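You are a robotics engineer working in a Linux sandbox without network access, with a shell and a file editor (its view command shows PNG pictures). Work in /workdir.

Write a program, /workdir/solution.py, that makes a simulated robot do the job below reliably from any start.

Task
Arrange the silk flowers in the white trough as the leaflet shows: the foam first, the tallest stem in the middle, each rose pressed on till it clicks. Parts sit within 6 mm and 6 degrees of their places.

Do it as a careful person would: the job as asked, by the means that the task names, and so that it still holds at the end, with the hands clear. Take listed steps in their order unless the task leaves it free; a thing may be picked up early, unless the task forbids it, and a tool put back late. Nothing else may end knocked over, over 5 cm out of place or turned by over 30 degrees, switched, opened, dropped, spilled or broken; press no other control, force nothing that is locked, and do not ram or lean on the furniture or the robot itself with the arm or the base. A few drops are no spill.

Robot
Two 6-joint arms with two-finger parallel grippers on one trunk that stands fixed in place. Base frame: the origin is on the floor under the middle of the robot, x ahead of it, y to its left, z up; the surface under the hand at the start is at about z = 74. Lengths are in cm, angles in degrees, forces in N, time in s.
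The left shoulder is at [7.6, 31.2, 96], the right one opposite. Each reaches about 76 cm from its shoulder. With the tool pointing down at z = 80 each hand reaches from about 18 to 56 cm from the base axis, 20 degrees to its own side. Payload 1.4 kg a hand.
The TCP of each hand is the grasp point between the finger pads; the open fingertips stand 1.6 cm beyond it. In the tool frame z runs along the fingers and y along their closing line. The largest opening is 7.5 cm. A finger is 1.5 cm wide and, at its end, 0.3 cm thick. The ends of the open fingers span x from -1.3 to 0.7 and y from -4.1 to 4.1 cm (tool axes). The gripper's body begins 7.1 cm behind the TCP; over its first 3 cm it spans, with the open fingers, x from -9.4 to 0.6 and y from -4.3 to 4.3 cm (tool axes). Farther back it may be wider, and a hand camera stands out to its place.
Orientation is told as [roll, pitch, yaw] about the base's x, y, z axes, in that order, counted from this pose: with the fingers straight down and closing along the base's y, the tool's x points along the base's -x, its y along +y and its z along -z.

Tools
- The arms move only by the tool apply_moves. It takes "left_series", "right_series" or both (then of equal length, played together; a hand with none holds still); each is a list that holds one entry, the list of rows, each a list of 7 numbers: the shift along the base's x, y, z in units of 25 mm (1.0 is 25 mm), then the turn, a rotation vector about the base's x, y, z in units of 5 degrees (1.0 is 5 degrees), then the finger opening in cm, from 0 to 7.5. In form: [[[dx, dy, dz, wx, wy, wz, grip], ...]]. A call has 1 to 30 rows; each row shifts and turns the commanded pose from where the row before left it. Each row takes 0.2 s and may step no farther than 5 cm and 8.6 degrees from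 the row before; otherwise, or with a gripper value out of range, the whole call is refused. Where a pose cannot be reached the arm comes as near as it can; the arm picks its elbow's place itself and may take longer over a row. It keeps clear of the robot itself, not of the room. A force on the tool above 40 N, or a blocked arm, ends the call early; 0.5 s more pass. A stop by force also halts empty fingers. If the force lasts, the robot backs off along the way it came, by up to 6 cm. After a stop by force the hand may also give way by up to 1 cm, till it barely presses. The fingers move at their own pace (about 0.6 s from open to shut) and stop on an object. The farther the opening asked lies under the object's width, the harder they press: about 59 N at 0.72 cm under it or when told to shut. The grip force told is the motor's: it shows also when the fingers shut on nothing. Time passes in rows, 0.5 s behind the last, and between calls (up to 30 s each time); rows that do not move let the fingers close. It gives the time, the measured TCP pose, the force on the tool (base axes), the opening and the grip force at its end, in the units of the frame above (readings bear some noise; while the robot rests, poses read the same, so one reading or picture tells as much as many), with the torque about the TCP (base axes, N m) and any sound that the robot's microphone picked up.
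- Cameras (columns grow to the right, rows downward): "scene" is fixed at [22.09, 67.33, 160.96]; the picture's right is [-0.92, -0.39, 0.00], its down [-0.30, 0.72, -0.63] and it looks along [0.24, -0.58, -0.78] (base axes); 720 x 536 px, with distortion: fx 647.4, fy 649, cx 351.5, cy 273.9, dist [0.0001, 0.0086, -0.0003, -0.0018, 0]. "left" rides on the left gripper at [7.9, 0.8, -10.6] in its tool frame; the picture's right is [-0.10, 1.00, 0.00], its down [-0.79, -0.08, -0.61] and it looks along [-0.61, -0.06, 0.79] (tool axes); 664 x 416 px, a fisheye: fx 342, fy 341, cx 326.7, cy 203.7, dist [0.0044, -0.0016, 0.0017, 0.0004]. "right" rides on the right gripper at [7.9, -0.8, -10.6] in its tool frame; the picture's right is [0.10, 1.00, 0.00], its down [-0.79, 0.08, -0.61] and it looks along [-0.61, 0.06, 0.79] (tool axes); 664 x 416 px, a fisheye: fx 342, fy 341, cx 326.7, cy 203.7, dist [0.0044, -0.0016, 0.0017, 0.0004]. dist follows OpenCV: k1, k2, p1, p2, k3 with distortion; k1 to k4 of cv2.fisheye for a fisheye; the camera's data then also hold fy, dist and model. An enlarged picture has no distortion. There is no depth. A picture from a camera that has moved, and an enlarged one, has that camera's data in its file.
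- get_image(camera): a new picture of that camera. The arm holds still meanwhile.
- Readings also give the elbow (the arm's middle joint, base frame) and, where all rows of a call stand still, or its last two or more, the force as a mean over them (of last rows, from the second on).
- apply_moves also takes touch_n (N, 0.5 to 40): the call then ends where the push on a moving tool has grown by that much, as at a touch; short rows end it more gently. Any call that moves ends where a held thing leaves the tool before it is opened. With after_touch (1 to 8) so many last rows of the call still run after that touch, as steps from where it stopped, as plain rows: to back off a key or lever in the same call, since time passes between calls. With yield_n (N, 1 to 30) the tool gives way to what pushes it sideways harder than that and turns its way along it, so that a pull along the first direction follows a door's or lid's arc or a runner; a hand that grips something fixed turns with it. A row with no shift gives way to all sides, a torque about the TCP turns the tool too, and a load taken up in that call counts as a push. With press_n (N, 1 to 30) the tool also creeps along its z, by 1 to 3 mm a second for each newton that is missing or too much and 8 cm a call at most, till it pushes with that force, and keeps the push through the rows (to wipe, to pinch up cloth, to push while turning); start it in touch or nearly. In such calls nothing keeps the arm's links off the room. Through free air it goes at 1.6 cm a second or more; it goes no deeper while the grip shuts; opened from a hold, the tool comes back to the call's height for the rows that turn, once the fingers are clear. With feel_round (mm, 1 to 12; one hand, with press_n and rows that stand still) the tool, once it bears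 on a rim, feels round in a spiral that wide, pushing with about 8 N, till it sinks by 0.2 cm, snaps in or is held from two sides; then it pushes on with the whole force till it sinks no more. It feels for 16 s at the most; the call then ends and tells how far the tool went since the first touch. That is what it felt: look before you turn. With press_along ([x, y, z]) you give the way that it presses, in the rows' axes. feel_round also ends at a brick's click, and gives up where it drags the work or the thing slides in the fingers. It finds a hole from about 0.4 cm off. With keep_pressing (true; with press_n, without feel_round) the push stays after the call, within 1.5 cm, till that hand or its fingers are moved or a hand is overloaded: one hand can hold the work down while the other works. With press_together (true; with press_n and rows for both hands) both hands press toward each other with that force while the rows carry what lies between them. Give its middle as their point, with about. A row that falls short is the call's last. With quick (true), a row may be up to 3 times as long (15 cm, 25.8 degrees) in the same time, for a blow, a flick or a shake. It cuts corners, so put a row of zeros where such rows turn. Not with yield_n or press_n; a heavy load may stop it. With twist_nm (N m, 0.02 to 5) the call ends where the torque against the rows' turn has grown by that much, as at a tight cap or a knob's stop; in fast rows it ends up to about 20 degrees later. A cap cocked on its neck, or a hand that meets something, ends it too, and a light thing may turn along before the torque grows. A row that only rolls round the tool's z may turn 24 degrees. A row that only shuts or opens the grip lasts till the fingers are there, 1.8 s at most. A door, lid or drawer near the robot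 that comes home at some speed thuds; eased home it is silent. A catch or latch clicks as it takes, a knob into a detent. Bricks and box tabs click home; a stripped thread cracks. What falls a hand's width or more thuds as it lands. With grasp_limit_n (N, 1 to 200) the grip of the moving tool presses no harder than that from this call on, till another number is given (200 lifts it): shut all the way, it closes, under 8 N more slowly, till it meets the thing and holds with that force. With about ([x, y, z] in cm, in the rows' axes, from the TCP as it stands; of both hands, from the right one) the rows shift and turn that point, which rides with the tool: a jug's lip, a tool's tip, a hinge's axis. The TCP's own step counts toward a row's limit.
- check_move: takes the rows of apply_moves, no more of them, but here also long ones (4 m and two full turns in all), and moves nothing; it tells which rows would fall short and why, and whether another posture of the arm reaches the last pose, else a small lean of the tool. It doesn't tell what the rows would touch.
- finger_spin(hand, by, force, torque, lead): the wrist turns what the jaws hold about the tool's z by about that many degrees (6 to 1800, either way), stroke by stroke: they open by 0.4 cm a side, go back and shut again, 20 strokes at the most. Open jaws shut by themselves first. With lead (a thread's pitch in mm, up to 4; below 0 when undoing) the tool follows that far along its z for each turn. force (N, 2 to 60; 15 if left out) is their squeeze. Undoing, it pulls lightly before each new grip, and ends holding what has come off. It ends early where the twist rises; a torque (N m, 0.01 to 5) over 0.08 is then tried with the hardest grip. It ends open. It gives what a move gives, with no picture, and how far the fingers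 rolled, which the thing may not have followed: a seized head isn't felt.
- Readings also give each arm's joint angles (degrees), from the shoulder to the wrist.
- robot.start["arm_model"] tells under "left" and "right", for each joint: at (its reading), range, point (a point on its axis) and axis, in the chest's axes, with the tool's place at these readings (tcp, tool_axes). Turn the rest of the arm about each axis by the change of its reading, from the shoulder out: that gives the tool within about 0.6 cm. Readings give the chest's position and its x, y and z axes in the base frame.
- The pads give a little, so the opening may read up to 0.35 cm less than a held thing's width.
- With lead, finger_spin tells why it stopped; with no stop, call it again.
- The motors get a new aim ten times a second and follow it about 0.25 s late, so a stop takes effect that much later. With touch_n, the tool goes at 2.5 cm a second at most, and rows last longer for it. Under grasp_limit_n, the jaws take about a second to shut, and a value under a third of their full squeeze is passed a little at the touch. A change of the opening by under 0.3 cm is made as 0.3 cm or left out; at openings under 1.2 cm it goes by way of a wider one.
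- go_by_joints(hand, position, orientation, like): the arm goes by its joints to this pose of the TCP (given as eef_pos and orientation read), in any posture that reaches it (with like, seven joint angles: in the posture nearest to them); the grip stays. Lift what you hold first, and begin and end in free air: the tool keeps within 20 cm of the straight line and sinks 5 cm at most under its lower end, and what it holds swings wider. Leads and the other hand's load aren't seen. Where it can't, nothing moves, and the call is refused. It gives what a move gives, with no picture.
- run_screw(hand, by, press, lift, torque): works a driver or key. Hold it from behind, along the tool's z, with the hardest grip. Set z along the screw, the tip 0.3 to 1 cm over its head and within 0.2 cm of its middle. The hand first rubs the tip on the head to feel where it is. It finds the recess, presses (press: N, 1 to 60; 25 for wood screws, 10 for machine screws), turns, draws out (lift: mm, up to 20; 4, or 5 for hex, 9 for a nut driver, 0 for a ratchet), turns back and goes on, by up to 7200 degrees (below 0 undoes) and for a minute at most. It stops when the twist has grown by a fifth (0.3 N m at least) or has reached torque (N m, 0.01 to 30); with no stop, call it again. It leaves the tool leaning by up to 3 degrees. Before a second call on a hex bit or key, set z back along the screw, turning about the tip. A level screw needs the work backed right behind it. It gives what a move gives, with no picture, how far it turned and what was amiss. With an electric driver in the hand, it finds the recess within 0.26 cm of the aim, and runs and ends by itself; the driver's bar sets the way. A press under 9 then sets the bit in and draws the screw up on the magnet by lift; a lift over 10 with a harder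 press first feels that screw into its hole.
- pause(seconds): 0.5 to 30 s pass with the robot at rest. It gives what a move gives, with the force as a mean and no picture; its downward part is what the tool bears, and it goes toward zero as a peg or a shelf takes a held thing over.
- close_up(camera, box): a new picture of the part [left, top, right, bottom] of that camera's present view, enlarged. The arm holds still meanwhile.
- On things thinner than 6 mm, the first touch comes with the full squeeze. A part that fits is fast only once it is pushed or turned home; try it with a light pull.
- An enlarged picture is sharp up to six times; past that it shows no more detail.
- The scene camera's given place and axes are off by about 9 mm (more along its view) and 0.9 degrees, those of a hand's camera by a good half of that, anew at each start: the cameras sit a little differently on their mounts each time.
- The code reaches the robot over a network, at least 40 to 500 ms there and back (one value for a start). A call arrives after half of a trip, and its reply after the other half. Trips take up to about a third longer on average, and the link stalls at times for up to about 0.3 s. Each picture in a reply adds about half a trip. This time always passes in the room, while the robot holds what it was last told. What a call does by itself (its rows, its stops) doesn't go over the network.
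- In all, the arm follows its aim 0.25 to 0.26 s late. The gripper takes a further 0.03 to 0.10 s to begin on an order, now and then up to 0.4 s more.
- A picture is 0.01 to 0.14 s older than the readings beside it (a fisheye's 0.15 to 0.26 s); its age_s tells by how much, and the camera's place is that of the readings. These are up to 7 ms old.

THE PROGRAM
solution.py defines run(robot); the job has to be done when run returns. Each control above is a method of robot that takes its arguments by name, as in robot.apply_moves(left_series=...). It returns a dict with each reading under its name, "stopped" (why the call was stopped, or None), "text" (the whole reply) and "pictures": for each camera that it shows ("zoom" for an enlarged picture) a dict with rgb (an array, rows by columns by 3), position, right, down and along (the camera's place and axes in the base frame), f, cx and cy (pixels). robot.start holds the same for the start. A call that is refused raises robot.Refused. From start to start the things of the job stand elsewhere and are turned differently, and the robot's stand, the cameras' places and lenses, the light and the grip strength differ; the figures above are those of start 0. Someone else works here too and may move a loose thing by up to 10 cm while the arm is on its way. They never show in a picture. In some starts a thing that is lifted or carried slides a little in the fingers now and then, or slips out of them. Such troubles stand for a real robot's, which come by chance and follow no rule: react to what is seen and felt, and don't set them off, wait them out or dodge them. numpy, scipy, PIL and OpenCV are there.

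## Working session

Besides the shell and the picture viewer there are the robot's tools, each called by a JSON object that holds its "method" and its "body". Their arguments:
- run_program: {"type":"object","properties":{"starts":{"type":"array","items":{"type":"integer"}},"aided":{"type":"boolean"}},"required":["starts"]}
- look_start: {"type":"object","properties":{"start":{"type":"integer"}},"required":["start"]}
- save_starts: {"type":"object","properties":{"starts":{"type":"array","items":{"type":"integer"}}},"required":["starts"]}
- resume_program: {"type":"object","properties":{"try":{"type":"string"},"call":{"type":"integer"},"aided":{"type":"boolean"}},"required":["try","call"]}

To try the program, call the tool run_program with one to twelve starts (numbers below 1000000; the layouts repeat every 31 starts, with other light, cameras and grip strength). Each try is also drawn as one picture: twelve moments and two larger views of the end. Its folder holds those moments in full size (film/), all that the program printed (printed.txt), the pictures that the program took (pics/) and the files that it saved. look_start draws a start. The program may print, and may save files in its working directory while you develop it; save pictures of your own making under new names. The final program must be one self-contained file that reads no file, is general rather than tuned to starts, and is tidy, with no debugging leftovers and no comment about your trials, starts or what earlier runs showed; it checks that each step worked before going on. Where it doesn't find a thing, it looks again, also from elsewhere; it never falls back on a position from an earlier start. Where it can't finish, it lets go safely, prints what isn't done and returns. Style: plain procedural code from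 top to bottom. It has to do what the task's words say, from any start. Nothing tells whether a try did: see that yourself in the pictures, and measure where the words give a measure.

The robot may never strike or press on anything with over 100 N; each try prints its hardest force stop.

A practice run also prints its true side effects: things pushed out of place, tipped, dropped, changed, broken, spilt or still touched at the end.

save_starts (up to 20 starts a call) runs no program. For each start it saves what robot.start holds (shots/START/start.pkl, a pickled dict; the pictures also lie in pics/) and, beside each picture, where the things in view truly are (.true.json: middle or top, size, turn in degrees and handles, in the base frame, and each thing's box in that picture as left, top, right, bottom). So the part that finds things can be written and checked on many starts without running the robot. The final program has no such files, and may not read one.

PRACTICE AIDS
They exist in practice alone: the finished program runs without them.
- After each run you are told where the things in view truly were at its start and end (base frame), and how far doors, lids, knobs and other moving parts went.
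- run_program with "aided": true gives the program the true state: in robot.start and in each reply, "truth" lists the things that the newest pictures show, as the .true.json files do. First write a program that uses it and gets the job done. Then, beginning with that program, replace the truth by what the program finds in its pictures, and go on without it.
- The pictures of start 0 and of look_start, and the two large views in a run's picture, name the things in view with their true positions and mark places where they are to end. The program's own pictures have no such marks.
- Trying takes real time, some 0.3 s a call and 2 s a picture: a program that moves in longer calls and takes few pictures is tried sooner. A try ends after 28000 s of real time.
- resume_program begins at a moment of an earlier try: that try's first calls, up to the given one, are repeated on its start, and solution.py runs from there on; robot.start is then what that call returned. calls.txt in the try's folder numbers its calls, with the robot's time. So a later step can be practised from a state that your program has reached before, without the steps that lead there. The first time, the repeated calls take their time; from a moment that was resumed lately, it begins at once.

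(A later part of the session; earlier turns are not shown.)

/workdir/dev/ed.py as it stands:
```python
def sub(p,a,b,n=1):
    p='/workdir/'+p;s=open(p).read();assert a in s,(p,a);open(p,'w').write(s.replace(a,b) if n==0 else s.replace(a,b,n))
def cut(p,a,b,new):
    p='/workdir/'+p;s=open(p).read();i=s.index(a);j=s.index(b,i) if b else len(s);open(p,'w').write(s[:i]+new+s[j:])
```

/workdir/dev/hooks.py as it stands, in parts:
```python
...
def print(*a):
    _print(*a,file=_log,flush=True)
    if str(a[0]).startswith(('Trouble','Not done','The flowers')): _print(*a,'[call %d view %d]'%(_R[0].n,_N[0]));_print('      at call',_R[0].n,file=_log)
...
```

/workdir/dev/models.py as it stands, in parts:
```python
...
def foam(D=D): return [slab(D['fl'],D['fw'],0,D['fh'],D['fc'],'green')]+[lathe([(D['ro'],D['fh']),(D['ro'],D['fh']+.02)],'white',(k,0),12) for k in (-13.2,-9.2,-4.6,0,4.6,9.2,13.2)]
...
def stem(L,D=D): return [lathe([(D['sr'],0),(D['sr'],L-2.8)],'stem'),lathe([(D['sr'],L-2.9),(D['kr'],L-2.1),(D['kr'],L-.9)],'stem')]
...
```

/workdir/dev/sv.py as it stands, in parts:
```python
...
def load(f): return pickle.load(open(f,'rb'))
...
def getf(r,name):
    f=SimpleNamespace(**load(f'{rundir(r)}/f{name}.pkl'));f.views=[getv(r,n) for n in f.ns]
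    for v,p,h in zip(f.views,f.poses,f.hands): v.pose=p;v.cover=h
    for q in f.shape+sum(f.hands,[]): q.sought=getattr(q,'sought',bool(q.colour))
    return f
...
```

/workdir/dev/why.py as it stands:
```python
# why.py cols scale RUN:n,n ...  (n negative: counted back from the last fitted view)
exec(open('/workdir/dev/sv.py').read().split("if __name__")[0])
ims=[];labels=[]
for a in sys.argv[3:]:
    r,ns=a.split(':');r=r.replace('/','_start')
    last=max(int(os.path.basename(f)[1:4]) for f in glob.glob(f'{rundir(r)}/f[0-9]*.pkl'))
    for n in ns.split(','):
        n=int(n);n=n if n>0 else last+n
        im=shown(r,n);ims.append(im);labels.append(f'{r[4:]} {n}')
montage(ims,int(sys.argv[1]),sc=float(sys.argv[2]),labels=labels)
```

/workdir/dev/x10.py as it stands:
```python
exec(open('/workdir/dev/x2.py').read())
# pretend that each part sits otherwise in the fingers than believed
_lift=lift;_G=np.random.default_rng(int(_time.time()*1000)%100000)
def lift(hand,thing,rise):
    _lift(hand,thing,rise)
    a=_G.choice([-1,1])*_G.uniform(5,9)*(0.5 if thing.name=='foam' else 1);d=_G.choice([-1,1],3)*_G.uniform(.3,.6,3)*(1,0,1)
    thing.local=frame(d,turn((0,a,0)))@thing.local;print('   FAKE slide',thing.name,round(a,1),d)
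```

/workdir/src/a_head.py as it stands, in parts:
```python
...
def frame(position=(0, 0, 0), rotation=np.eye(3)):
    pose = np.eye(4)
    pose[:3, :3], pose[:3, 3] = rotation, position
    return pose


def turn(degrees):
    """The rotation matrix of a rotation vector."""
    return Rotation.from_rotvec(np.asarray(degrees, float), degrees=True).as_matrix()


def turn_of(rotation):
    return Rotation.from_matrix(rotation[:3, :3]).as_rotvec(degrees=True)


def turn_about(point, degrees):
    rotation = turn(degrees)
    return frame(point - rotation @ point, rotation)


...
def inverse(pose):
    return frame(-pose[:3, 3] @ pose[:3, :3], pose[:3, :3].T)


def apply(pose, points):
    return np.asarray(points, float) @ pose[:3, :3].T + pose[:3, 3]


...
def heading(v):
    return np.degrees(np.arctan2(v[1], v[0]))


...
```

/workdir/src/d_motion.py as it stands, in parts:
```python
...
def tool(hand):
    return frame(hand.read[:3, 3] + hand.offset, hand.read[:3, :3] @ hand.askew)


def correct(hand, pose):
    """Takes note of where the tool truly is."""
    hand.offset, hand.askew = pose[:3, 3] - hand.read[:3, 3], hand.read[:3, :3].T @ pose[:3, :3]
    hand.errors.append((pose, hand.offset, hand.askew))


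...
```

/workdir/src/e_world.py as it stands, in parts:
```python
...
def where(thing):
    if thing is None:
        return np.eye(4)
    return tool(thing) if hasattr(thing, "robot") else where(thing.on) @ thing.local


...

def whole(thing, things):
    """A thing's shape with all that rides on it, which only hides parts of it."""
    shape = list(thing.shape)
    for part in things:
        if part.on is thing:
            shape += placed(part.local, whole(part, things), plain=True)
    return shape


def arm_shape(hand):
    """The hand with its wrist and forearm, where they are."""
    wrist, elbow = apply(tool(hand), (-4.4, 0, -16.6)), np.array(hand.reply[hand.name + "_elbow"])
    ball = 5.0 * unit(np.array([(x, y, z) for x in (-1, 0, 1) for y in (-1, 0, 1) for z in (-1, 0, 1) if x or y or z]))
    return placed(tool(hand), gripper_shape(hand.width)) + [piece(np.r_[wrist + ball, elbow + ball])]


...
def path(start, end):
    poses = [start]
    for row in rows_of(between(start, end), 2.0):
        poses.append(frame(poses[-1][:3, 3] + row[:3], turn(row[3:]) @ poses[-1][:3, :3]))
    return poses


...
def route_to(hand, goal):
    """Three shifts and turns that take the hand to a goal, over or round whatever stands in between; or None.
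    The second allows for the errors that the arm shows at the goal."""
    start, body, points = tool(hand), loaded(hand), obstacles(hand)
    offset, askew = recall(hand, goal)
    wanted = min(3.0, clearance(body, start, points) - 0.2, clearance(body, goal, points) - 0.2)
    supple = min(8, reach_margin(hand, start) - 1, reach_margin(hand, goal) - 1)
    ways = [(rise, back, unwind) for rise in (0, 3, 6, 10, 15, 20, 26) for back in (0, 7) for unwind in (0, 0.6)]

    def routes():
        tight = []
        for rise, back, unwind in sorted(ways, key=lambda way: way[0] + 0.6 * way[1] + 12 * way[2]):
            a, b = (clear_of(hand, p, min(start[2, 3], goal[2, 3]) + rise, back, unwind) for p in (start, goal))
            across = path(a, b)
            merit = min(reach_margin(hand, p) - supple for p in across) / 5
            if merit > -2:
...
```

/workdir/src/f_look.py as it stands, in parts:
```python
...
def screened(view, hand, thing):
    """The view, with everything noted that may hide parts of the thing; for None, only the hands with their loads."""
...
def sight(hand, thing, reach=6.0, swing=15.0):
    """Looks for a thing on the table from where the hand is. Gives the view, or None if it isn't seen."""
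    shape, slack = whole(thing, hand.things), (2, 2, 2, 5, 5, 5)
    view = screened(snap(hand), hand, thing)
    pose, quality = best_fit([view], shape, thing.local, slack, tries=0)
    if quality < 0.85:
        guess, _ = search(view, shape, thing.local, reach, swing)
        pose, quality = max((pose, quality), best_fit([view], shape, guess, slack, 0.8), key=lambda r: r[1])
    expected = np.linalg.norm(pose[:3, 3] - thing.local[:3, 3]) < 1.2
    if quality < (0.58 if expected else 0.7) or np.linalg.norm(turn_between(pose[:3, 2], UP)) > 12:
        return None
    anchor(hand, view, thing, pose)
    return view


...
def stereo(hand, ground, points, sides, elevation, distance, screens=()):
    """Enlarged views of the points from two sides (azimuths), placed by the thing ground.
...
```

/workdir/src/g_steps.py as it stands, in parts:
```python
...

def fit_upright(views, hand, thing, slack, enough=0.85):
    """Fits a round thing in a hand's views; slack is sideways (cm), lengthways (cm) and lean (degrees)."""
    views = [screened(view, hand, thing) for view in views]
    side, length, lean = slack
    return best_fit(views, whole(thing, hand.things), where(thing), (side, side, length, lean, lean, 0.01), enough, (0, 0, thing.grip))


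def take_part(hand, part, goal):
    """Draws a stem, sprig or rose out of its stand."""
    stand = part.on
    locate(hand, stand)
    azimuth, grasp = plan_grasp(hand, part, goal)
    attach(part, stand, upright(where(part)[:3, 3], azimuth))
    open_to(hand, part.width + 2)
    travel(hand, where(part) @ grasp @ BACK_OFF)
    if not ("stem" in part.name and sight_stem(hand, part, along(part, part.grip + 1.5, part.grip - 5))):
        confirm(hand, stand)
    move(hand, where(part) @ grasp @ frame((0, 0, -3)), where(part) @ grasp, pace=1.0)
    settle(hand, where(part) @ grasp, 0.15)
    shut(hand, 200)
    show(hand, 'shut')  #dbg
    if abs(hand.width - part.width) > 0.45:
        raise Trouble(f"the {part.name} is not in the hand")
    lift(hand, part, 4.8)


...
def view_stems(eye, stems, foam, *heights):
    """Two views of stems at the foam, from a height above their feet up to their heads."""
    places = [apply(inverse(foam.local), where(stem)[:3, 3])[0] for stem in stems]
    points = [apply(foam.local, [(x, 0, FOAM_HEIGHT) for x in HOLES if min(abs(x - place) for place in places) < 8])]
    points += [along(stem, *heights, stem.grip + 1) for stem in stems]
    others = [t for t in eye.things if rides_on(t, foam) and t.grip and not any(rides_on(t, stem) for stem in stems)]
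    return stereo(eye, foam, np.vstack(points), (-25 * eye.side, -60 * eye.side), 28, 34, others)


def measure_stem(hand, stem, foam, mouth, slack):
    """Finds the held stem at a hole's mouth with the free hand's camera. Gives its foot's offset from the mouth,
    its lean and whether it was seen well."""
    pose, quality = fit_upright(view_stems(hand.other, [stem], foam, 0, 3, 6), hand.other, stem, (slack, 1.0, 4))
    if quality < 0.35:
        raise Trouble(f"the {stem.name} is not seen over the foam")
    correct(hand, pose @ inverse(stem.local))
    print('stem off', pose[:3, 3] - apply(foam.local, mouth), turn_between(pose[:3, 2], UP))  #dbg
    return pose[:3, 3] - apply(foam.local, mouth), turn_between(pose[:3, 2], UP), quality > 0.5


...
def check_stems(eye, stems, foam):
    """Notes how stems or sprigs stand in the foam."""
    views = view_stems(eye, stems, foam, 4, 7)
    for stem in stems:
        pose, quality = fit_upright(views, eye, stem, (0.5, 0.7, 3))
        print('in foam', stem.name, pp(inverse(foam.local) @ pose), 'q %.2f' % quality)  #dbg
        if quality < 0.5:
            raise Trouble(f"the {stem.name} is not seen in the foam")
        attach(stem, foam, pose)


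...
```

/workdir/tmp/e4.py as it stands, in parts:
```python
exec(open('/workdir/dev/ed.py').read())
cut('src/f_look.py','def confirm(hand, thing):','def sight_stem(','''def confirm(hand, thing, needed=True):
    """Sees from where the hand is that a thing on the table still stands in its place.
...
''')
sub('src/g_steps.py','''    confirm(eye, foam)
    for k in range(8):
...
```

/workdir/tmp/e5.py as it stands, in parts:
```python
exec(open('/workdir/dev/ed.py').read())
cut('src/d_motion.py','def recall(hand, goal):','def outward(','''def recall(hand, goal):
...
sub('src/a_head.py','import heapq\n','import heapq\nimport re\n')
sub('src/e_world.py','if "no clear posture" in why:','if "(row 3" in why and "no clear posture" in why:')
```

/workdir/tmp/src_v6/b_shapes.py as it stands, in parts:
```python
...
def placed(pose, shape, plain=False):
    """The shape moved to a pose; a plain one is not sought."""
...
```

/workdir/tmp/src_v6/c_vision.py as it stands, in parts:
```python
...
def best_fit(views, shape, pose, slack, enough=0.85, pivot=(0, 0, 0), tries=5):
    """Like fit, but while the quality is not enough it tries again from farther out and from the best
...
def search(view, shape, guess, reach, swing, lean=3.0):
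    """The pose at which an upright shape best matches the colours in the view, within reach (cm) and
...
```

```bash
cd /workdir; for s in 62 38 64; do echo "-- $s"; grep -n "FAKE\|stem q\|stem off\|Trouble" runs/051_start$s/log.txt | cut -c1-150 | awk '/FAKE/{buf=$0"\n";next} {buf=buf $0 "\n"} /Trouble/&&!d{printf "%s",buf; d=1}'; done; grep -B14 "Trouble: the left hand finds no free" runs/051_start64/log.txt | head -16 | cut -c1-220; grep -B6 "Trouble: the foam" runs/051_start64/log.txt | cut -c1-160; python3 dev/why.py 4 0.6 051/62:47,48 051/38:31,32 051/64:31,32,90,95
```

```text
-- 62
200:   FAKE slide short stem 6.3 [0.35 0.   0.49]
207:   fit [47, 48] 3 stem q 0.20 [51.58 -5.05 84.99] moved [ 0.45 -0.87  0.34] [-5.5 -3.1 -0.1] 0.6s
208:Trouble: the short stem is not seen over the foam.
-- 38
128:   FAKE slide medium stem -7.3 [ 0.42  0.   -0.34]
135:   fit [31, 32] 3 stem q 0.16 [48.21 -3.28 83.98] moved [-1.55 -0.47 -0.2 ] [-0.2  3.7  0. ] 0.5s
136:Trouble: the medium stem is not seen over the foam.
-- 64
131:   FAKE slide medium stem -8.0 [ 0.49 -0.   -0.37]
139:   fit [31, 32] 3 stem q 0.19 [51.02 -1.79 84.6 ] moved [-0.23 -0.1   0.05] [1.9 4.1 0. ] 0.6s
140:Trouble: the medium stem is not seen over the foam.
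   fit [177, 178] 6 stem q 0.97 [51.92 -5.3  77.58] moved [-0.02  0.01  0.  ] [0.1 0.1 0. ] 0.1s
in foam short stem [9.19 0.06 2.91] lean [0.5 0.2] yaw 92.4 q 0.97
   fit [177, 178] 6 stem q 0.99 [46.7  12.29 77.61] moved [ 0.   -0.01  0.01] [-0.  0.  0.] 0.1s
in foam short stem [-9.15 -0.05  2.94] lean [ 0.1 -0. ] yaw 51.5 q 0.99
== checkpoint 13 call 995 t 1204.1
== step set_stem ['left', 'leaf sprig', 'foam', 13.2]
   look left [ 7. 50. 37.] cost 0.0 0
   fit [179] 12 wood q 0.96 [52.44 35.52 74.02] moved [-0.   -0.    0.02] [0.  0.2 0. ] 0.0s
   anchor left stem stand [ 0.05 -0.18  0.33] 0.1
   fit [180] 12 wood q 0.96 [52.55 35.34 73.7 ] moved [ 0.16  0.07 -0.3 ] [ 1.1 -0.2 -0. ] 0.0s
   anchor left stem stand [-0.21 -0.34  0.18] 0.2
shut 1226.1 [48.33 27.07 87.3 ] [0.1, -44.6, -3.6] F [0.66, -0.08, 0.02] w 1.79 51.4 off [0.16 0.31 0.63] ask [ 0.1 -0.4  0.3]  
   FAKE slide leaf sprig -7.7 [ 0.48 -0.    0.35]
   tight routes []
Trouble: the left hand finds no free way.
      at call 1011
   fit [88] 34 foam q 0.95 [51.14  1.83 75.85] moved [2.32 1.28 1.18] [ 3.3 -6.8 -1. ] 0.6s
   anchor left foam [ 0.38 -0.5   0.57] 0.8
   look left [-68.  28.  34.] cost 3.0 0
   fit [89] 34 foam q 0.31 [49.13  3.01 75.08] moved [ 0.62 -0.32  0.41] [-0.5 -0.7  1. ] 0.5s
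   fit [90] 34 foam q 0.69 [48.78  3.15 75.69] moved [ 0.39 -0.63  1.02] [ 0.5 -2.3 -0.8] 0.1s
   fit [90] 34 foam q 0.54 [46.06 13.62 74.45] moved [-3.15  0.22 -1.25] [ 1.1 -2.2 -1. ] 0.3s
Trouble: the foam is not where it was.
--
   look left [-66.  24.  34.] cost 2.0 0
   fit [93] 34 foam q 0.34 [49.69  3.15 74.72] moved [0.61 0.25 0.05] [-0.4 -1.   2.1] 0.4s
   fit [94] 34 foam q 0.64 [49.4   3.43 75.29] moved [0.27 0.05 0.62] [-0.1 -1.7  1.5] 0.1s
   fit [94] 34 foam q 0.29 [42.8  19.76 78.89] moved [ 0.18 -0.7   0.22] [ 0.   0.  -0.3] 0.3s
   anchor left foam [ 0.77 -1.06  2.9 ] 5.0
   fit [95] 34 foam q 0.36 [48.89  3.71 75.28] moved [-0.16 -0.34  0.61] [-1.1 -1.4 -0.3] 0.4s
Trouble: the foam is not seen well enough.
```

View /workdir/tmp/a.png

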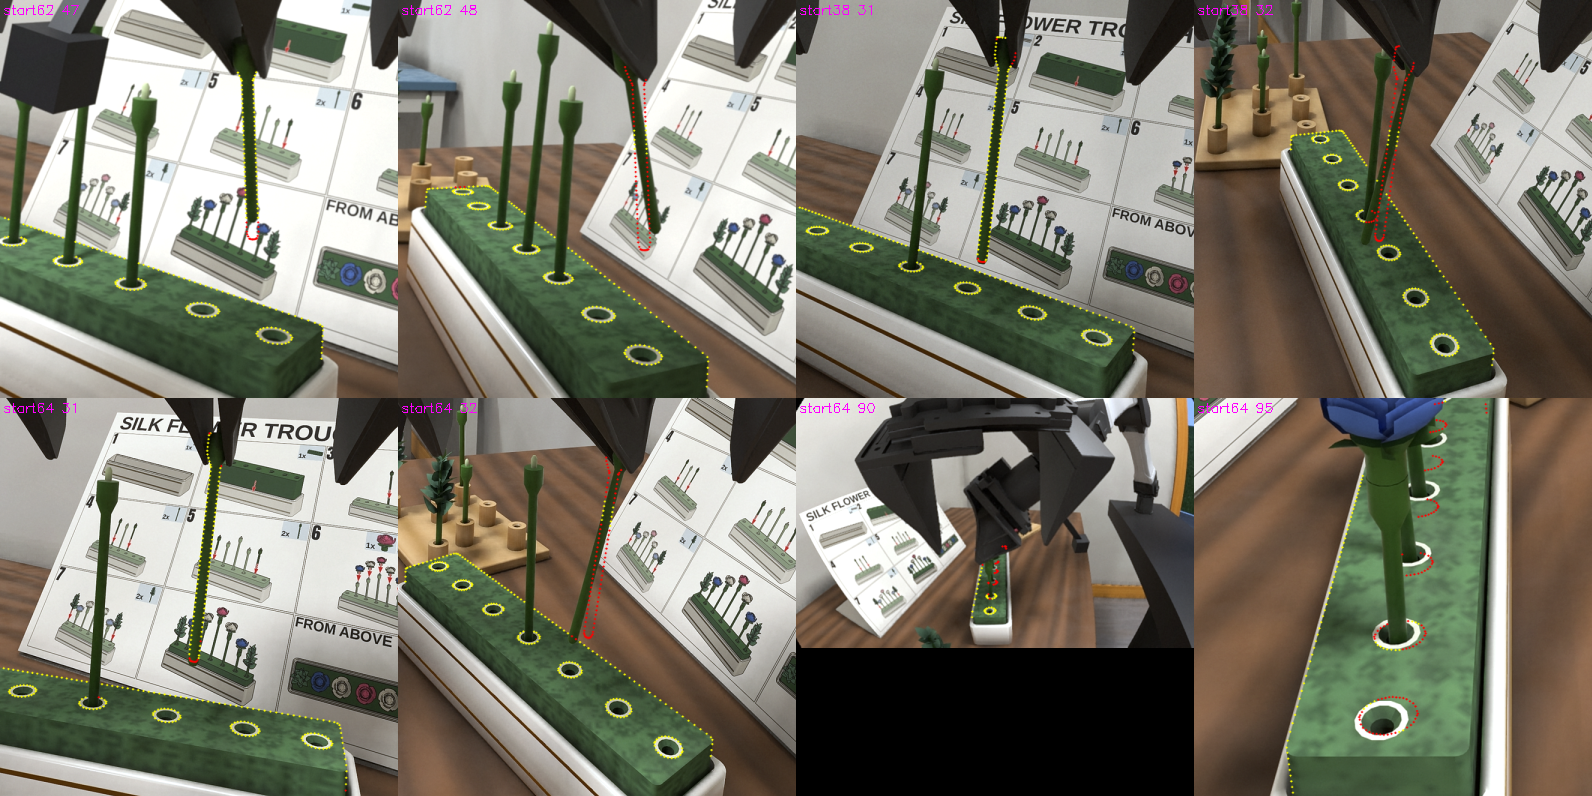

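```bash
cd /workdir; cat > tmp/t4.py <<'E'
import sys;exec(open('/workdir/dev/sv.py').read().split("if __name__")[0])
np.set_printoptions(precision=1)
def trial(r,name):
    f=getf(r,name);o=[]
    for use in (0,1):
        sh=[SimpleNamespace(**vars(p)) for p in f.shape]
        for p in sh:
            if use and p.colour=='white' and np.ptp(p.points[:,0])>20: p.sought=True
        v=f.views[0];slack=(2,2,2,5,5,5)
        pose,q=best_fit([v],sh,f.guess,slack,tries=0);q0=q
        if q<.85:
            g,_=search(v,sh,f.guess,12,15)
            pose,q=max((pose,q),best_fit([v],sh,g,slack,.8),key=lambda r:r[1])
        o.append(f'q {q0:.2f}->{q:.2f} {(inverse(f.guess)@pose)[:3,3]}')
    print(r,name,*o)
for r,n in (('049_start43','091_0'),('049_start43','112_0'),('051_start64','090_0'),('051_start64','094_0')): trial(r,n)
k=0
for r in ('048_start38','049_start51','049_start45','051_start64','046_start41'):
  for p in sorted(glob.glob(f'/workdir/runs/{r}/f[0-9]*_0.pkl')):
    d=load(p)
    if d['shape'][0].colour=='foam' and len(d['shape'])>12 and d['k'].get('tries')==0 and d['q']<.93: trial(r,os.path.basename(p)[1:-4])
E
time python3 tmp/t4.py
```

```text
049_start43 091_0 q 0.54->0.92 [2.3 1.4 2.4] q 0.88->0.88 [1.9 1.3 2.6]
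049_start43 112_0 q 0.33->0.50 [-6.  -1.8  1.2] q 0.27->0.27 [ 0.  -0.2  0.5]
051_start64 090_0 q 0.69->0.69 [ 0.4 -0.6  1. ] q 0.78->0.78 [ 1.4 -0.4  0.7]
051_start64 094_0 q 0.64->0.64 [0.3 0.1 0.6] q 0.62->0.62 [0.3 0.1 0.3]
048_start38 056_0 q 0.93->0.93 [ 0.1 -0.2 -0. ] q 0.94->0.94 [ 0.2 -0.2  0. ]
048_start38 069_0 q 0.57->0.57 [-0.6  1.2  2.6] q 0.93->0.93 [-1.2  2.9  2.1]
048_start38 071_0 q 0.93->0.93 [-1.2  2.8  2. ] q 0.95->0.95 [-1.1  2.9  1.9]
048_start38 091_0 q 0.87->0.87 [ 0.3 -0.9 -0.9] q 0.89->0.89 [ 0.4 -0.7 -0.9]
048_start38 111_0 q 0.83->0.83 [ 0.3 -0.  -0. ] q 0.85->0.85 [ 0.2 -0.1  0.1]
048_start38 129_0 q 0.89->0.89 [-0.1  0.8  0.4] q 0.90->0.90 [-0.   0.7  0.4]
048_start38 149_0 q 0.84->0.86 [-1.1 -1.6  0.7] q 0.85->0.85 [ 0.4 -0.2 -0.3]
049_start51 068_0 q 0.87->0.87 [-1.1 -0.1 -0.7] q 0.88->0.88 [-1.1 -0.2 -0.6]
049_start51 083_0 q 0.87->0.87 [-0.3  1.8 -0.4] q 0.86->0.86 [-0.3  1.9 -0.5]
049_start51 096_0 q 0.91->0.91 [ 0.1  1.4 -0.4] q 0.92->0.92 [ 0.1  1.4 -0.4]
049_start51 109_0 q 0.91->0.91 [ 0.2  1.7 -0.2] q 0.92->0.92 [ 0.2  1.8 -0.2]
049_start51 124_0 q 0.91->0.91 [-0.3  0.7  0.3] q 0.91->0.91 [-0.3  0.7  0.3]
049_start45 075_0 q 0.80->0.80 [-0.8 -0.1 -1. ] q 0.85->0.85 [-0.5  0.2 -1.2]
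049_start45 103_0 q 0.82->0.82 [0.3 0.4 0.4] q 0.86->0.86 [0.9 0.9 0.1]
051_start64 033_0 q 0.90->0.90 [-0.8 -0.4 -0.1] q 0.94->0.94 [-0.8 -0.1 -0.2]
051_start64 066_0 q 0.87->0.87 [1.1 0.2 1.4] q 0.86->0.86 [1.3 0.5 1.3]
051_start64 081_0 q 0.18->0.48 [-18.4  -1.5   3.6] q 0.38->0.83 [3.3 0.7 4.6]
051_start64 090_0 q 0.69->0.69 [ 0.4 -0.6  1. ] q 0.78->0.78 [ 1.4 -0.4  0.7]
051_start64 091_0 q 0.91->0.91 [ 0.2  0.1 -0.4] q 0.93->0.93 [ 0.4  0.2 -0.5]
051_start64 094_0 q 0.64->0.74 [-1.5 -0.7  2.8] q 0.62->0.62 [0.3 0.1 0.3]
051_start64 101_0 q 0.84->0.84 [-0.1  0.4  0.4] q 0.85->0.85 [0.  0.4 0.3]
051_start64 114_0 q 0.85->0.85 [-0.2  0.1 -0.2] q 0.86->0.86 [ 0.   0.4 -0.3]
051_start64 123_0 q 0.88->0.88 [ 0.6 -0.1  0.7] q 0.73->0.73 [1.1 0.6 0.1]
051_start64 133_0 q 0.86->0.86 [0.  0.6 0.3] q 0.86->0.86 [0.1 0.7 0.3]
051_start64 185_0 q 0.89->0.89 [-0.1 -0.  -0.1] q 0.92->0.92 [-0.2  0.3 -0.2]
real	0m15.648s
user	0m17.209s
sys	0m0.229s
```

```bash
cd /workdir; cat > tmp/e6.py <<'E'
exec(open('/workdir/dev/ed.py').read())
cut('src/e_world.py','def whole(thing, things):','def arm_shape(','''def whole(thing, things, sought=None):
    """A thing's shape with all that rides on it; that only hides parts of it, but for the rider named sought."""
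    shape = list(thing.shape)
    for part in things:
        if part.on is thing:
            shape += placed(part.local, whole(part, things), plain=part.name != sought)
    return shape


''')
sub('src/f_look.py','shape, slack = whole(thing, hand.things), (2, 2, 2, 5, 5, 5)','shape, slack = whole(thing, hand.things, "trough"), (2, 2, 2, 5, 5, 5)')
sub('src/e_world.py','for back in (0, 7) for','for back in (0, 7, 14) for')
cut('src/g_steps.py','def fit_upright(','def take_part(','''def fit_upright(views, eye, thing, guess, slack):
    """Fits a round thing in a hand's views; slack is sideways (cm), lengthways (cm) and lean (degrees)."""
    views = [screened(view, eye, thing) for view in views]
    side, length, lean = slack
    return best_fit(views, whole(thing, eye.things), guess, (side, side, length, lean, lean, 0.01), pivot=(0, 0, thing.grip))


''')
sub('src/g_steps.py','''    its lean and whether it was seen well."""
    pose, quality = fit_upright(view_stems(hand.other, [stem], foam, 0, 3, 6), hand.other, stem, (slack, 1.0, 4))
''','''    its lean and whether it was seen well. The stem may have swung between the pads."""
    views = view_stems(hand.other, [stem], foam, 0, 3, 6)
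    pose, quality = fit_upright(views, hand.other, stem, where(stem), (slack, 1.0, 4))
    for swing in (-6, 6, -12, 12, -18, 18):
        if quality < 0.6:
            guess = turn_about(tool(hand)[:3, 3], tool(hand)[:3, 1] * swing) @ where(stem)
            swung = fit_upright(views, hand.other, stem, guess, (1.2, 1.0, 4))
            pose, quality = swung if swung[1] > max(0.5, quality + 0.15) else (pose, quality)
''')
sub('src/g_steps.py','fit_upright(views, eye, stem, (0.5, 0.7, 3))','fit_upright(views, eye, stem, where(stem), (0.5, 0.7, 3))')
sub('src/g_steps.py','''    return stereo(eye, foam, np.vstack(points), (-25 * eye.side, -60 * eye.side), 28, 34, others)''','''    square = heading(foam.local[:3, 1])
    return stereo(eye, foam, np.vstack(points), (square - 25 * eye.side, square - 60 * eye.side), 28, 34, others)''')
E
python3 tmp/e6.py
cat > tmp/t5.py <<'E'
import sys;exec(open('/workdir/dev/sv.py').read().split("if __name__")[0])
np.set_printoptions(precision=1)
for r,n in (('051_start62','048_1'),('051_start38','032_1'),('051_start64','032_1')):
    f=getf(r,n);grip=f.k.get('pivot',None) or f.a[1]
    for swing in (0,-6,6,-12,12,-18,18):
        g=turn_about(apply(f.guess,grip),f.guess[:3,1]*swing)@f.guess;t=time.time()
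        pose,q=best_fit(f.views,f.shape,g,(1.2,1.2,1,4,4,.01),pivot=grip)
        print(r,swing,'q %.2f'%q,(inverse(f.guess)@pose)[:3,3],turn_of(inverse(f.guess)@pose),'%.1fs'%(time.time()-t))
E
python3 tmp/t5.py; grep -h "   look" runs/049*/log.txt | awk '{gsub(/[\[\]]/," "); print $2, int(($3+200)/10)*10-200}' | sort -k1,1 -k2,2n | uniq -c | awk '{printf "%s %s:%s  ",$2,$3,$1}'
```

```text
051_start62 0 q 0.20 [ 0.4 -0.9  0.3] [-5.5 -3.1 -0.1] 0.5s
051_start62 -6 q 0.81 [ 1.6 -0.4  0.8] [ -0.6 -17.6   0.3] 0.6s
051_start62 6 q 0.15 [-0.  -1.   0.2] [-7.3  2.4  0.3] 0.7s
051_start62 -12 q 0.81 [ 1.6 -0.4  0.8] [ -0.6 -17.7   0. ] 0.6s
051_start62 12 q 0.16 [-1.3 -1.5 -0.8] [-8.8  8.6  0.9] 0.6s
051_start62 -18 q 0.81 [ 1.6 -0.4  0.8] [ -0.5 -17.8  -0.1] 0.6s
051_start62 18 q 0.09 [-2.4 -1.8  0.4] [-10.4  14.2   1.6] 0.6s
051_start38 0 q 0.16 [-1.5 -0.5 -0.2] [-0.2  3.7  0. ] 0.5s
051_start38 -6 q 0.11 [ 0.2  0.1 -0.2] [ 2.  -3.4  0.1] 0.5s
051_start38 6 q 0.84 [-3.  -1.   0.2] [-4.2 15.9  0.2] 0.6s
051_start38 -12 q 0.09 [1.6 0.5 0.2] [ 3.9 -9.9  0.4] 0.5s
051_start38 12 q 0.84 [-3.  -0.9  0.2] [-4.1 15.7  0.4] 0.5s
051_start38 -18 q 0.07 [2.8 0.9 0.2] [  5.2 -14.5   0.9] 0.5s
051_start38 18 q 0.84 [-3.  -1.   0.2] [-4.2 16.   0.7] 0.6s
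051_start64 0 q 0.20 [-0.  -0.1  0.6] [1.9 3.7 0. ] 0.5s
051_start64 -6 q 0.15 [1.5 0.3 0.5] [ 3.7 -3.1  0.2] 0.5s
051_start64 6 q 1.00 [-1.8 -0.6  0.4] [-1.1 14.8  0.1] 0.1s
051_start64 -12 q 0.12 [2.6 0.6 0.7] [ 5.1 -8.6  0.6] 0.5s
051_start64 12 q 1.00 [-1.8 -0.6  0.4] [-1.2 14.9  0.1] 0.1s
051_start64 -18 q 0.08 [3.9 1.  0.9] [  6.5 -15.    1. ] 0.6s
051_start64 18 q 1.00 [-1.9 -0.6  0.4] [-1.3 15.1  0.2] 0.1s
left -80:2  left -70:19  left -60:140  left -50:16  left -40:44  left -30:121  left -20:29  left -10:1  left 0:24  left 10:46  right -10:29  right 0:32  right 10:37  right 20:223  right 30:21  right 40:36  right 50:17  right 60:212  
```

```bash
cd /workdir; python3 - <<'E'
exec(open('/workdir/dev/ed.py').read())
sub('src/g_steps.py','for swing in (-6, 6, -12, 12, -18, 18):','for swing in (-9, 9, -18, 18):')
sub('src/g_steps.py','''    correct(hand, pose @ inverse(stem.local))
''','''    swing = turn_of(pose @ inverse(where(stem))) @ tool(hand)[:3, 1]
    stem.local = frame(rotation=turn((0, swing, 0))) @ stem.local
    correct(hand, pose @ inverse(stem.local))
''')
E
python3 dev/build.py dev/x10.py
```

```text
(no output)
```

{"method": "run_program", "body": {"starts": [62,38,64,65]}}

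```text
start 62: the program ran to its end; ended at 1684 s after 1302 calls; force stops 0; side effects: none; picture: runs/052_start62/film.png
truly, at the start (base frame, cm): white trough middle [50.7, 4.6, 76.9], turned -91.0 degrees; foam block middle [36.7, 4.1, 77.3], turned -90.0 degrees; short stem middle [54.1, 40.8, 80.7], turned -105.0 degrees; medium stem middle [59.7, 43.1, 82.5], turned -106.0 degrees; tall stem middle [56.2, 28.5, 84.3], turned -106.0 degrees; medium stem middle [58.1, 35.8, 82.5], turned -106.0 degrees; short stem middle [52.1, 33.6, 80.7], turned -105.0 degrees; leaf sprig middle [50.5, 45.8, 81.8], turned -105.0 degrees; leaf sprig middle [46.5, 31.4, 81.8], turned -105.0 degrees; blue silk rose middle [42.4, -36.1, 77.4], turned -73.0 degrees; white silk rose middle [50.6, -37.3, 77.4], turned -73.0 degrees; pink silk rose middle [40.3, -29.4, 77.4], turned -73.0 degrees; white silk rose middle [46.5, -23.9, 77.4], turned -73.0 degrees; blue silk rose middle [48.5, -30.6, 77.4], turned -73.0 degrees; flower head stand middle [44.7, -31.8, 75.1], turned -73.0 degrees; stem stand middle [53.6, 37.0, 76.1], turned -105.0 degrees
truly, at the end (base frame, cm): white trough middle [50.7, 4.6, 76.9], turned -91.0 degrees; foam block middle [50.7, 4.5, 78.0], turned -91.0 degrees; short stem middle [50.8, 13.7, 83.1], turned -158.0 degrees; medium stem middle [50.8, 9.1, 84.9], turned -179.0 degrees; tall stem middle [50.7, 4.5, 86.7], turned -118.0 degrees; medium stem middle [50.6, -0.1, 84.9], turned -110.0 degrees; short stem middle [50.5, -4.7, 83.1], turned -48.0 degrees; leaf sprig middle [51.1, 17.8, 84.2], turned -71.0 degrees; leaf sprig middle [50.4, -8.7, 84.1], turned -140.0 degrees; blue silk rose middle [50.8, 13.7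, 89.6], turned -93.0 degrees; white silk rose middle [50.8, 9.1, 93.2], turned -24.0 degrees; pink silk rose middle [50.7, 4.5, 96.8], turned 0.0 degrees; white silk rose middle [50.6, -0.1, 93.2], turned -38.0 degrees; blue silk rose middle [50.5, -4.7, 89.6], turned -75.0 degrees; flower head stand middle [44.5, -31.8, 75.1], turned -73.0 degrees; stem stand middle [53.5, 37.0, 76.1], turned -105.0 degrees
The flowers are arranged. [call 1302 view 217]

start 38: the program ran to its end; ended at 736 s after 626 calls; force stops 0; side effects: sf head0 is still touched; picture: runs/052_start38/film.png
truly, at the start (base frame, cm): white trough middle [49.7, 4.1, 76.9], turned -90.0 degrees; foam block middle [36.6, 3.1, 77.3], turned -90.0 degrees; short stem middle [48.1, 39.1, 80.7], turned -100.0 degrees; medium stem middle [53.5, 42.0, 82.5], turned -100.0 degrees; tall stem middle [51.4, 27.1, 84.3], turned -100.0 degrees; medium stem middle [52.6, 34.5, 82.5], turned -100.0 degrees; short stem middle [46.9, 31.7, 80.7], turned -100.0 degrees; leaf sprig middle [44.0, 43.8, 81.8], turned -100.0 degrees; leaf sprig middle [41.5, 29.0, 81.8], turned -100.0 degrees; blue silk rose middle [56.1, -32.0, 77.4], turned -70.0 degrees; white silk rose middle [64.3, -32.7, 77.4], turned -70.0 degrees; pink silk rose middle [53.7, -25.4, 77.4], turned -70.0 degrees; white silk rose middle [59.6, -19.5, 77.4], turned -70.0 degrees; blue silk rose middle [61.9, -26.1, 77.4], turned -70.0 degrees; stem stand middle [48.0, 35.3, 76.1], turned -100.0 degrees; flower head stand middle [58.2, -27.5, 75.1], turned -70.0 degrees
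truly, at the end (base frame, cm): white trough middle [49.7, 4.1, 76.9], turned -90.0 degrees; foam block middle [49.7, 4.0, 78.0], turned -90.0 degrees; short stem middle [49.8, 13.1, 83.1], turned -150.0 degrees; medium stem middle [49.9, 8.5, 84.9], turned -132.0 degrees; tall stem middle [49.6, 4.0, 86.7], turned -119.0 degrees; medium stem middle [49.6, -0.5, 84.9], turned -84.0 degrees; short stem middle [49.8, -5.3, 83.1], turned -49.0 degrees; leaf sprig middle [43.9, 43.8, 81.8], turned -99.0 degrees; leaf sprig middle [41.5, 29.0, 81.8], turned -99.0 degrees; blue silk rose middle [60.9, -32.0, 97.0], turned -78.0 degrees; white silk rose middle [64.3, -32.7, 77.4], turned -70.0 degrees; pink silk rose middle [53.6, -25.4, 77.4], turned -70.0 degrees; white silk rose middle [59.5, -19.6, 77.4], turned -70.0 degrees; blue silk rose middle [50.0, -5.5, 89.6], turned -40.0 degrees; flower head stand middle [58.1, -27.5, 75.1], turned -70.0 degrees; stem stand middle [48.0, 35.3, 76.1], turned -99.0 degrees
Trouble: the blue rose does not go on its pin. [call 553 view 97]
Trouble: the right hand does not get to where it should. [call 563 view 98]
Trouble: the right hand was stopped on its way (stopped in row 5 (right hand): the arm was blocked; the commanded pose is now the measured one). [call 571 view 99]
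Trouble: the left hand finds no place to look from. [call 572 view 99]
Trouble: the right hand does not get to where it should. [call 580 view 100]
Trouble: the right hand was stopped on its way (stopped in row 5 (right hand): the arm was blocked; the commanded pose is now the measured one). [call 588 view 101]
Trouble: the right hand was stopped on its way (stopped in row 24 (right hand): the arm was blocked; the commanded pose is now the measured one). [call 610 view 101]
Trouble: the right hand was stopped on its way (stopped in row 10 (right hand): the arm was blocked; the commanded pose is now the measured one). [call 613 view 101]
Trouble: the right hand was stopped on its way (stopped in row 9 (right hand): the arm was blocked; the commanded pose is now the measured one). [call 616 view 101]
Trouble: the right hand was stopped on its way (stopped in row 9 (right hand): the arm was blocked; the commanded pose is now the measured one). [call 619 view 101]
Trouble: the right hand was stopped on its way (stopped in row 9 (right hand): the arm was blocked; the commanded pose is now the measured one). [call 622 view 101]
Trouble: the right hand was stopped on its way (stopped in row 9 (right hand): the arm was blocked; the commanded pose is now the measured one). [call 625 view 101]
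Not done: blue rose, white rose, white rose, pink rose, check of the roses, leaf sprig, leaf sprig, check of the roses. [call 626 view 101]

start 64: the program ran to its end; ended at 1312 s after 1067 calls; force stops 0; side effects: none; picture: runs/052_start64/film.png
truly, at the start (base frame, cm): white trough middle [49.2, 3.1, 76.9], turned -73.0 degrees; foam block middle [36.7, 4.1, 77.3], turned -90.0 degrees; short stem middle [51.1, 38.9, 80.7], turned -80.0 degrees; medium stem middle [55.2, 43.4, 82.5], turned -80.0 degrees; tall stem middle [58.3, 28.7, 84.3], turned -80.0 degrees; medium stem middle [56.9, 36.1, 82.5], turned -80.0 degrees; short stem middle [52.4, 31.5, 80.7], turned -80.0 degrees; leaf sprig middle [45.7, 41.9, 81.8], turned -80.0 degrees; leaf sprig middle [48.3, 27.1, 81.8], turned -80.0 degrees; blue silk rose middle [48.6, -33.1, 77.4], turned -115.0 degrees; white silk rose middle [53.9, -39.4, 77.4], turned -115.0 degrees; pink silk rose middle [51.6, -26.7, 77.4], turned -115.0 degrees; white silk rose middle [59.9, -26.8, 77.4], turned -115.0 degrees; blue silk rose middle [56.9, -33.1, 77.4], turned -115.0 degrees; flower head stand middle [53.3, -31.4, 75.1], turned -115.0 degrees; stem stand middle [52.3, 35.3, 76.1], turned -80.0 degrees
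truly, at the end (base frame, cm): white trough middle [49.2, 3.1, 76.9], turned -73.0 degrees; foam block middle [49.3, 3.0, 78.0], turned -73.0 degrees; short stem middle [46.8, 11.7, 83.1], turned -155.0 degrees; medium stem middle [48.0, 7.4, 84.9], turned -150.0 degrees; tall stem middle [49.3, 3.1, 86.7], turned -116.0 degrees; medium stem middle [50.6, -1.4, 84.9], turned -79.0 degrees; short stem middle [52.0, -5.7, 83.1], turned -43.0 degrees; leaf sprig middle [45.7, 15.6, 84.2], turned -45.0 degrees; leaf sprig middle [53.0, -9.7, 84.2], turned -93.0 degrees; blue silk rose middle [52.1, -5.4, 89.6], turned -80.0 degrees; white silk rose middle [48.0, 7.4, 93.2], turned -62.0 degrees; pink silk rose middle [49.3, 3.1, 96.8], turned -74.0 degrees; white silk rose middle [50.6, -1.4, 93.2], turned -85.0 degrees; blue silk rose middle [47.0, 11.6, 89.6], turned -79.0 degrees; flower head stand middle [53.0, -31.3, 75.1], turned -116.0 degrees; stem stand middle [52.3, 35.3, 76.1], turned -80.0 degrees
The flowers are arranged. [call 1067 view 184]

start 65: the program ran to its end; ended at 1459 s after 1252 calls; force stops 0; side effects: none; picture: runs/052_start65/film.png
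truly, at the start (base frame, cm): white trough middle [49.7, 4.1, 76.9], turned -90.0 degrees; foam block middle [36.7, 4.1, 77.3], turned -90.0 degrees; short stem middle [43.3, 39.5, 80.7], turned -70.0 degrees; medium stem middle [46.4, 44.6, 82.5], turned -70.0 degrees; tall stem middle [52.1, 30.7, 84.3], turned -70.0 degrees; medium stem middle [49.5, 37.8, 82.5], turned -70.0 degrees; short stem middle [45.9, 32.4, 80.7], turned -70.0 degrees; leaf sprig middle [37.3, 41.4, 81.8], turned -70.0 degrees; leaf sprig middle [42.5, 27.4, 81.8], turned -70.0 degrees; blue silk rose middle [40.9, -30.3, 77.4], turned -116.0 degrees; white silk rose middle [46.1, -36.7, 77.4], turned -116.0 degrees; pink silk rose middle [43.9, -24.0, 77.4], turned -116.0 degrees; white silk rose middle [52.2, -24.1, 77.4], turned -116.0 degrees; blue silk rose middle [49.1, -30.4, 77.4], turned -116.0 degrees; flower head stand middle [45.5, -28.7, 75.1], turned -116.0 degrees; stem stand middle [45.0, 36.1, 76.1], turned -70.0 degrees
truly, at the end (base frame, cm): white trough middle [49.7, 4.1, 76.9], turned -90.0 degrees; foam block middle [49.8, 4.0, 78.0], turned -90.0 degrees; short stem middle [49.7, 13.2, 83.1], turned -168.0 degrees; medium stem middle [49.7, 8.7, 84.9], turned -170.0 degrees; tall stem middle [49.7, 4.1, 86.7], turned -99.0 degrees; medium stem middle [49.8, -0.6, 84.9], turned -80.0 degrees; short stem middle [49.8, -5.2, 83.1], turned -45.0 degrees; leaf sprig middle [49.6, 17.1, 84.2], turned -173.0 degrees; leaf sprig middle [49.7, -9.3, 84.2], turned -104.0 degrees; blue silk rose middle [49.7, 13.2, 89.6], turned -56.0 degrees; white silk rose middle [49.7, 8.7, 93.2], turned -112.0 degrees; pink silk rose middle [49.7, 4.1, 96.8], turned -130.0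 degrees; white silk rose middle [49.7, -0.6, 93.2], turned -77.0 degrees; blue silk rose middle [49.8, -5.2, 89.6], turned -36.0 degrees; flower head stand middle [45.3, -28.7, 75.1], turned -116.0 degrees; stem stand middle [45.0, 36.1, 76.1], turned -70.0 degrees
Trouble: the blue rose does not go on its pin. [call 576 view 101]
The flowers are arranged. [call 1252 view 212]
```

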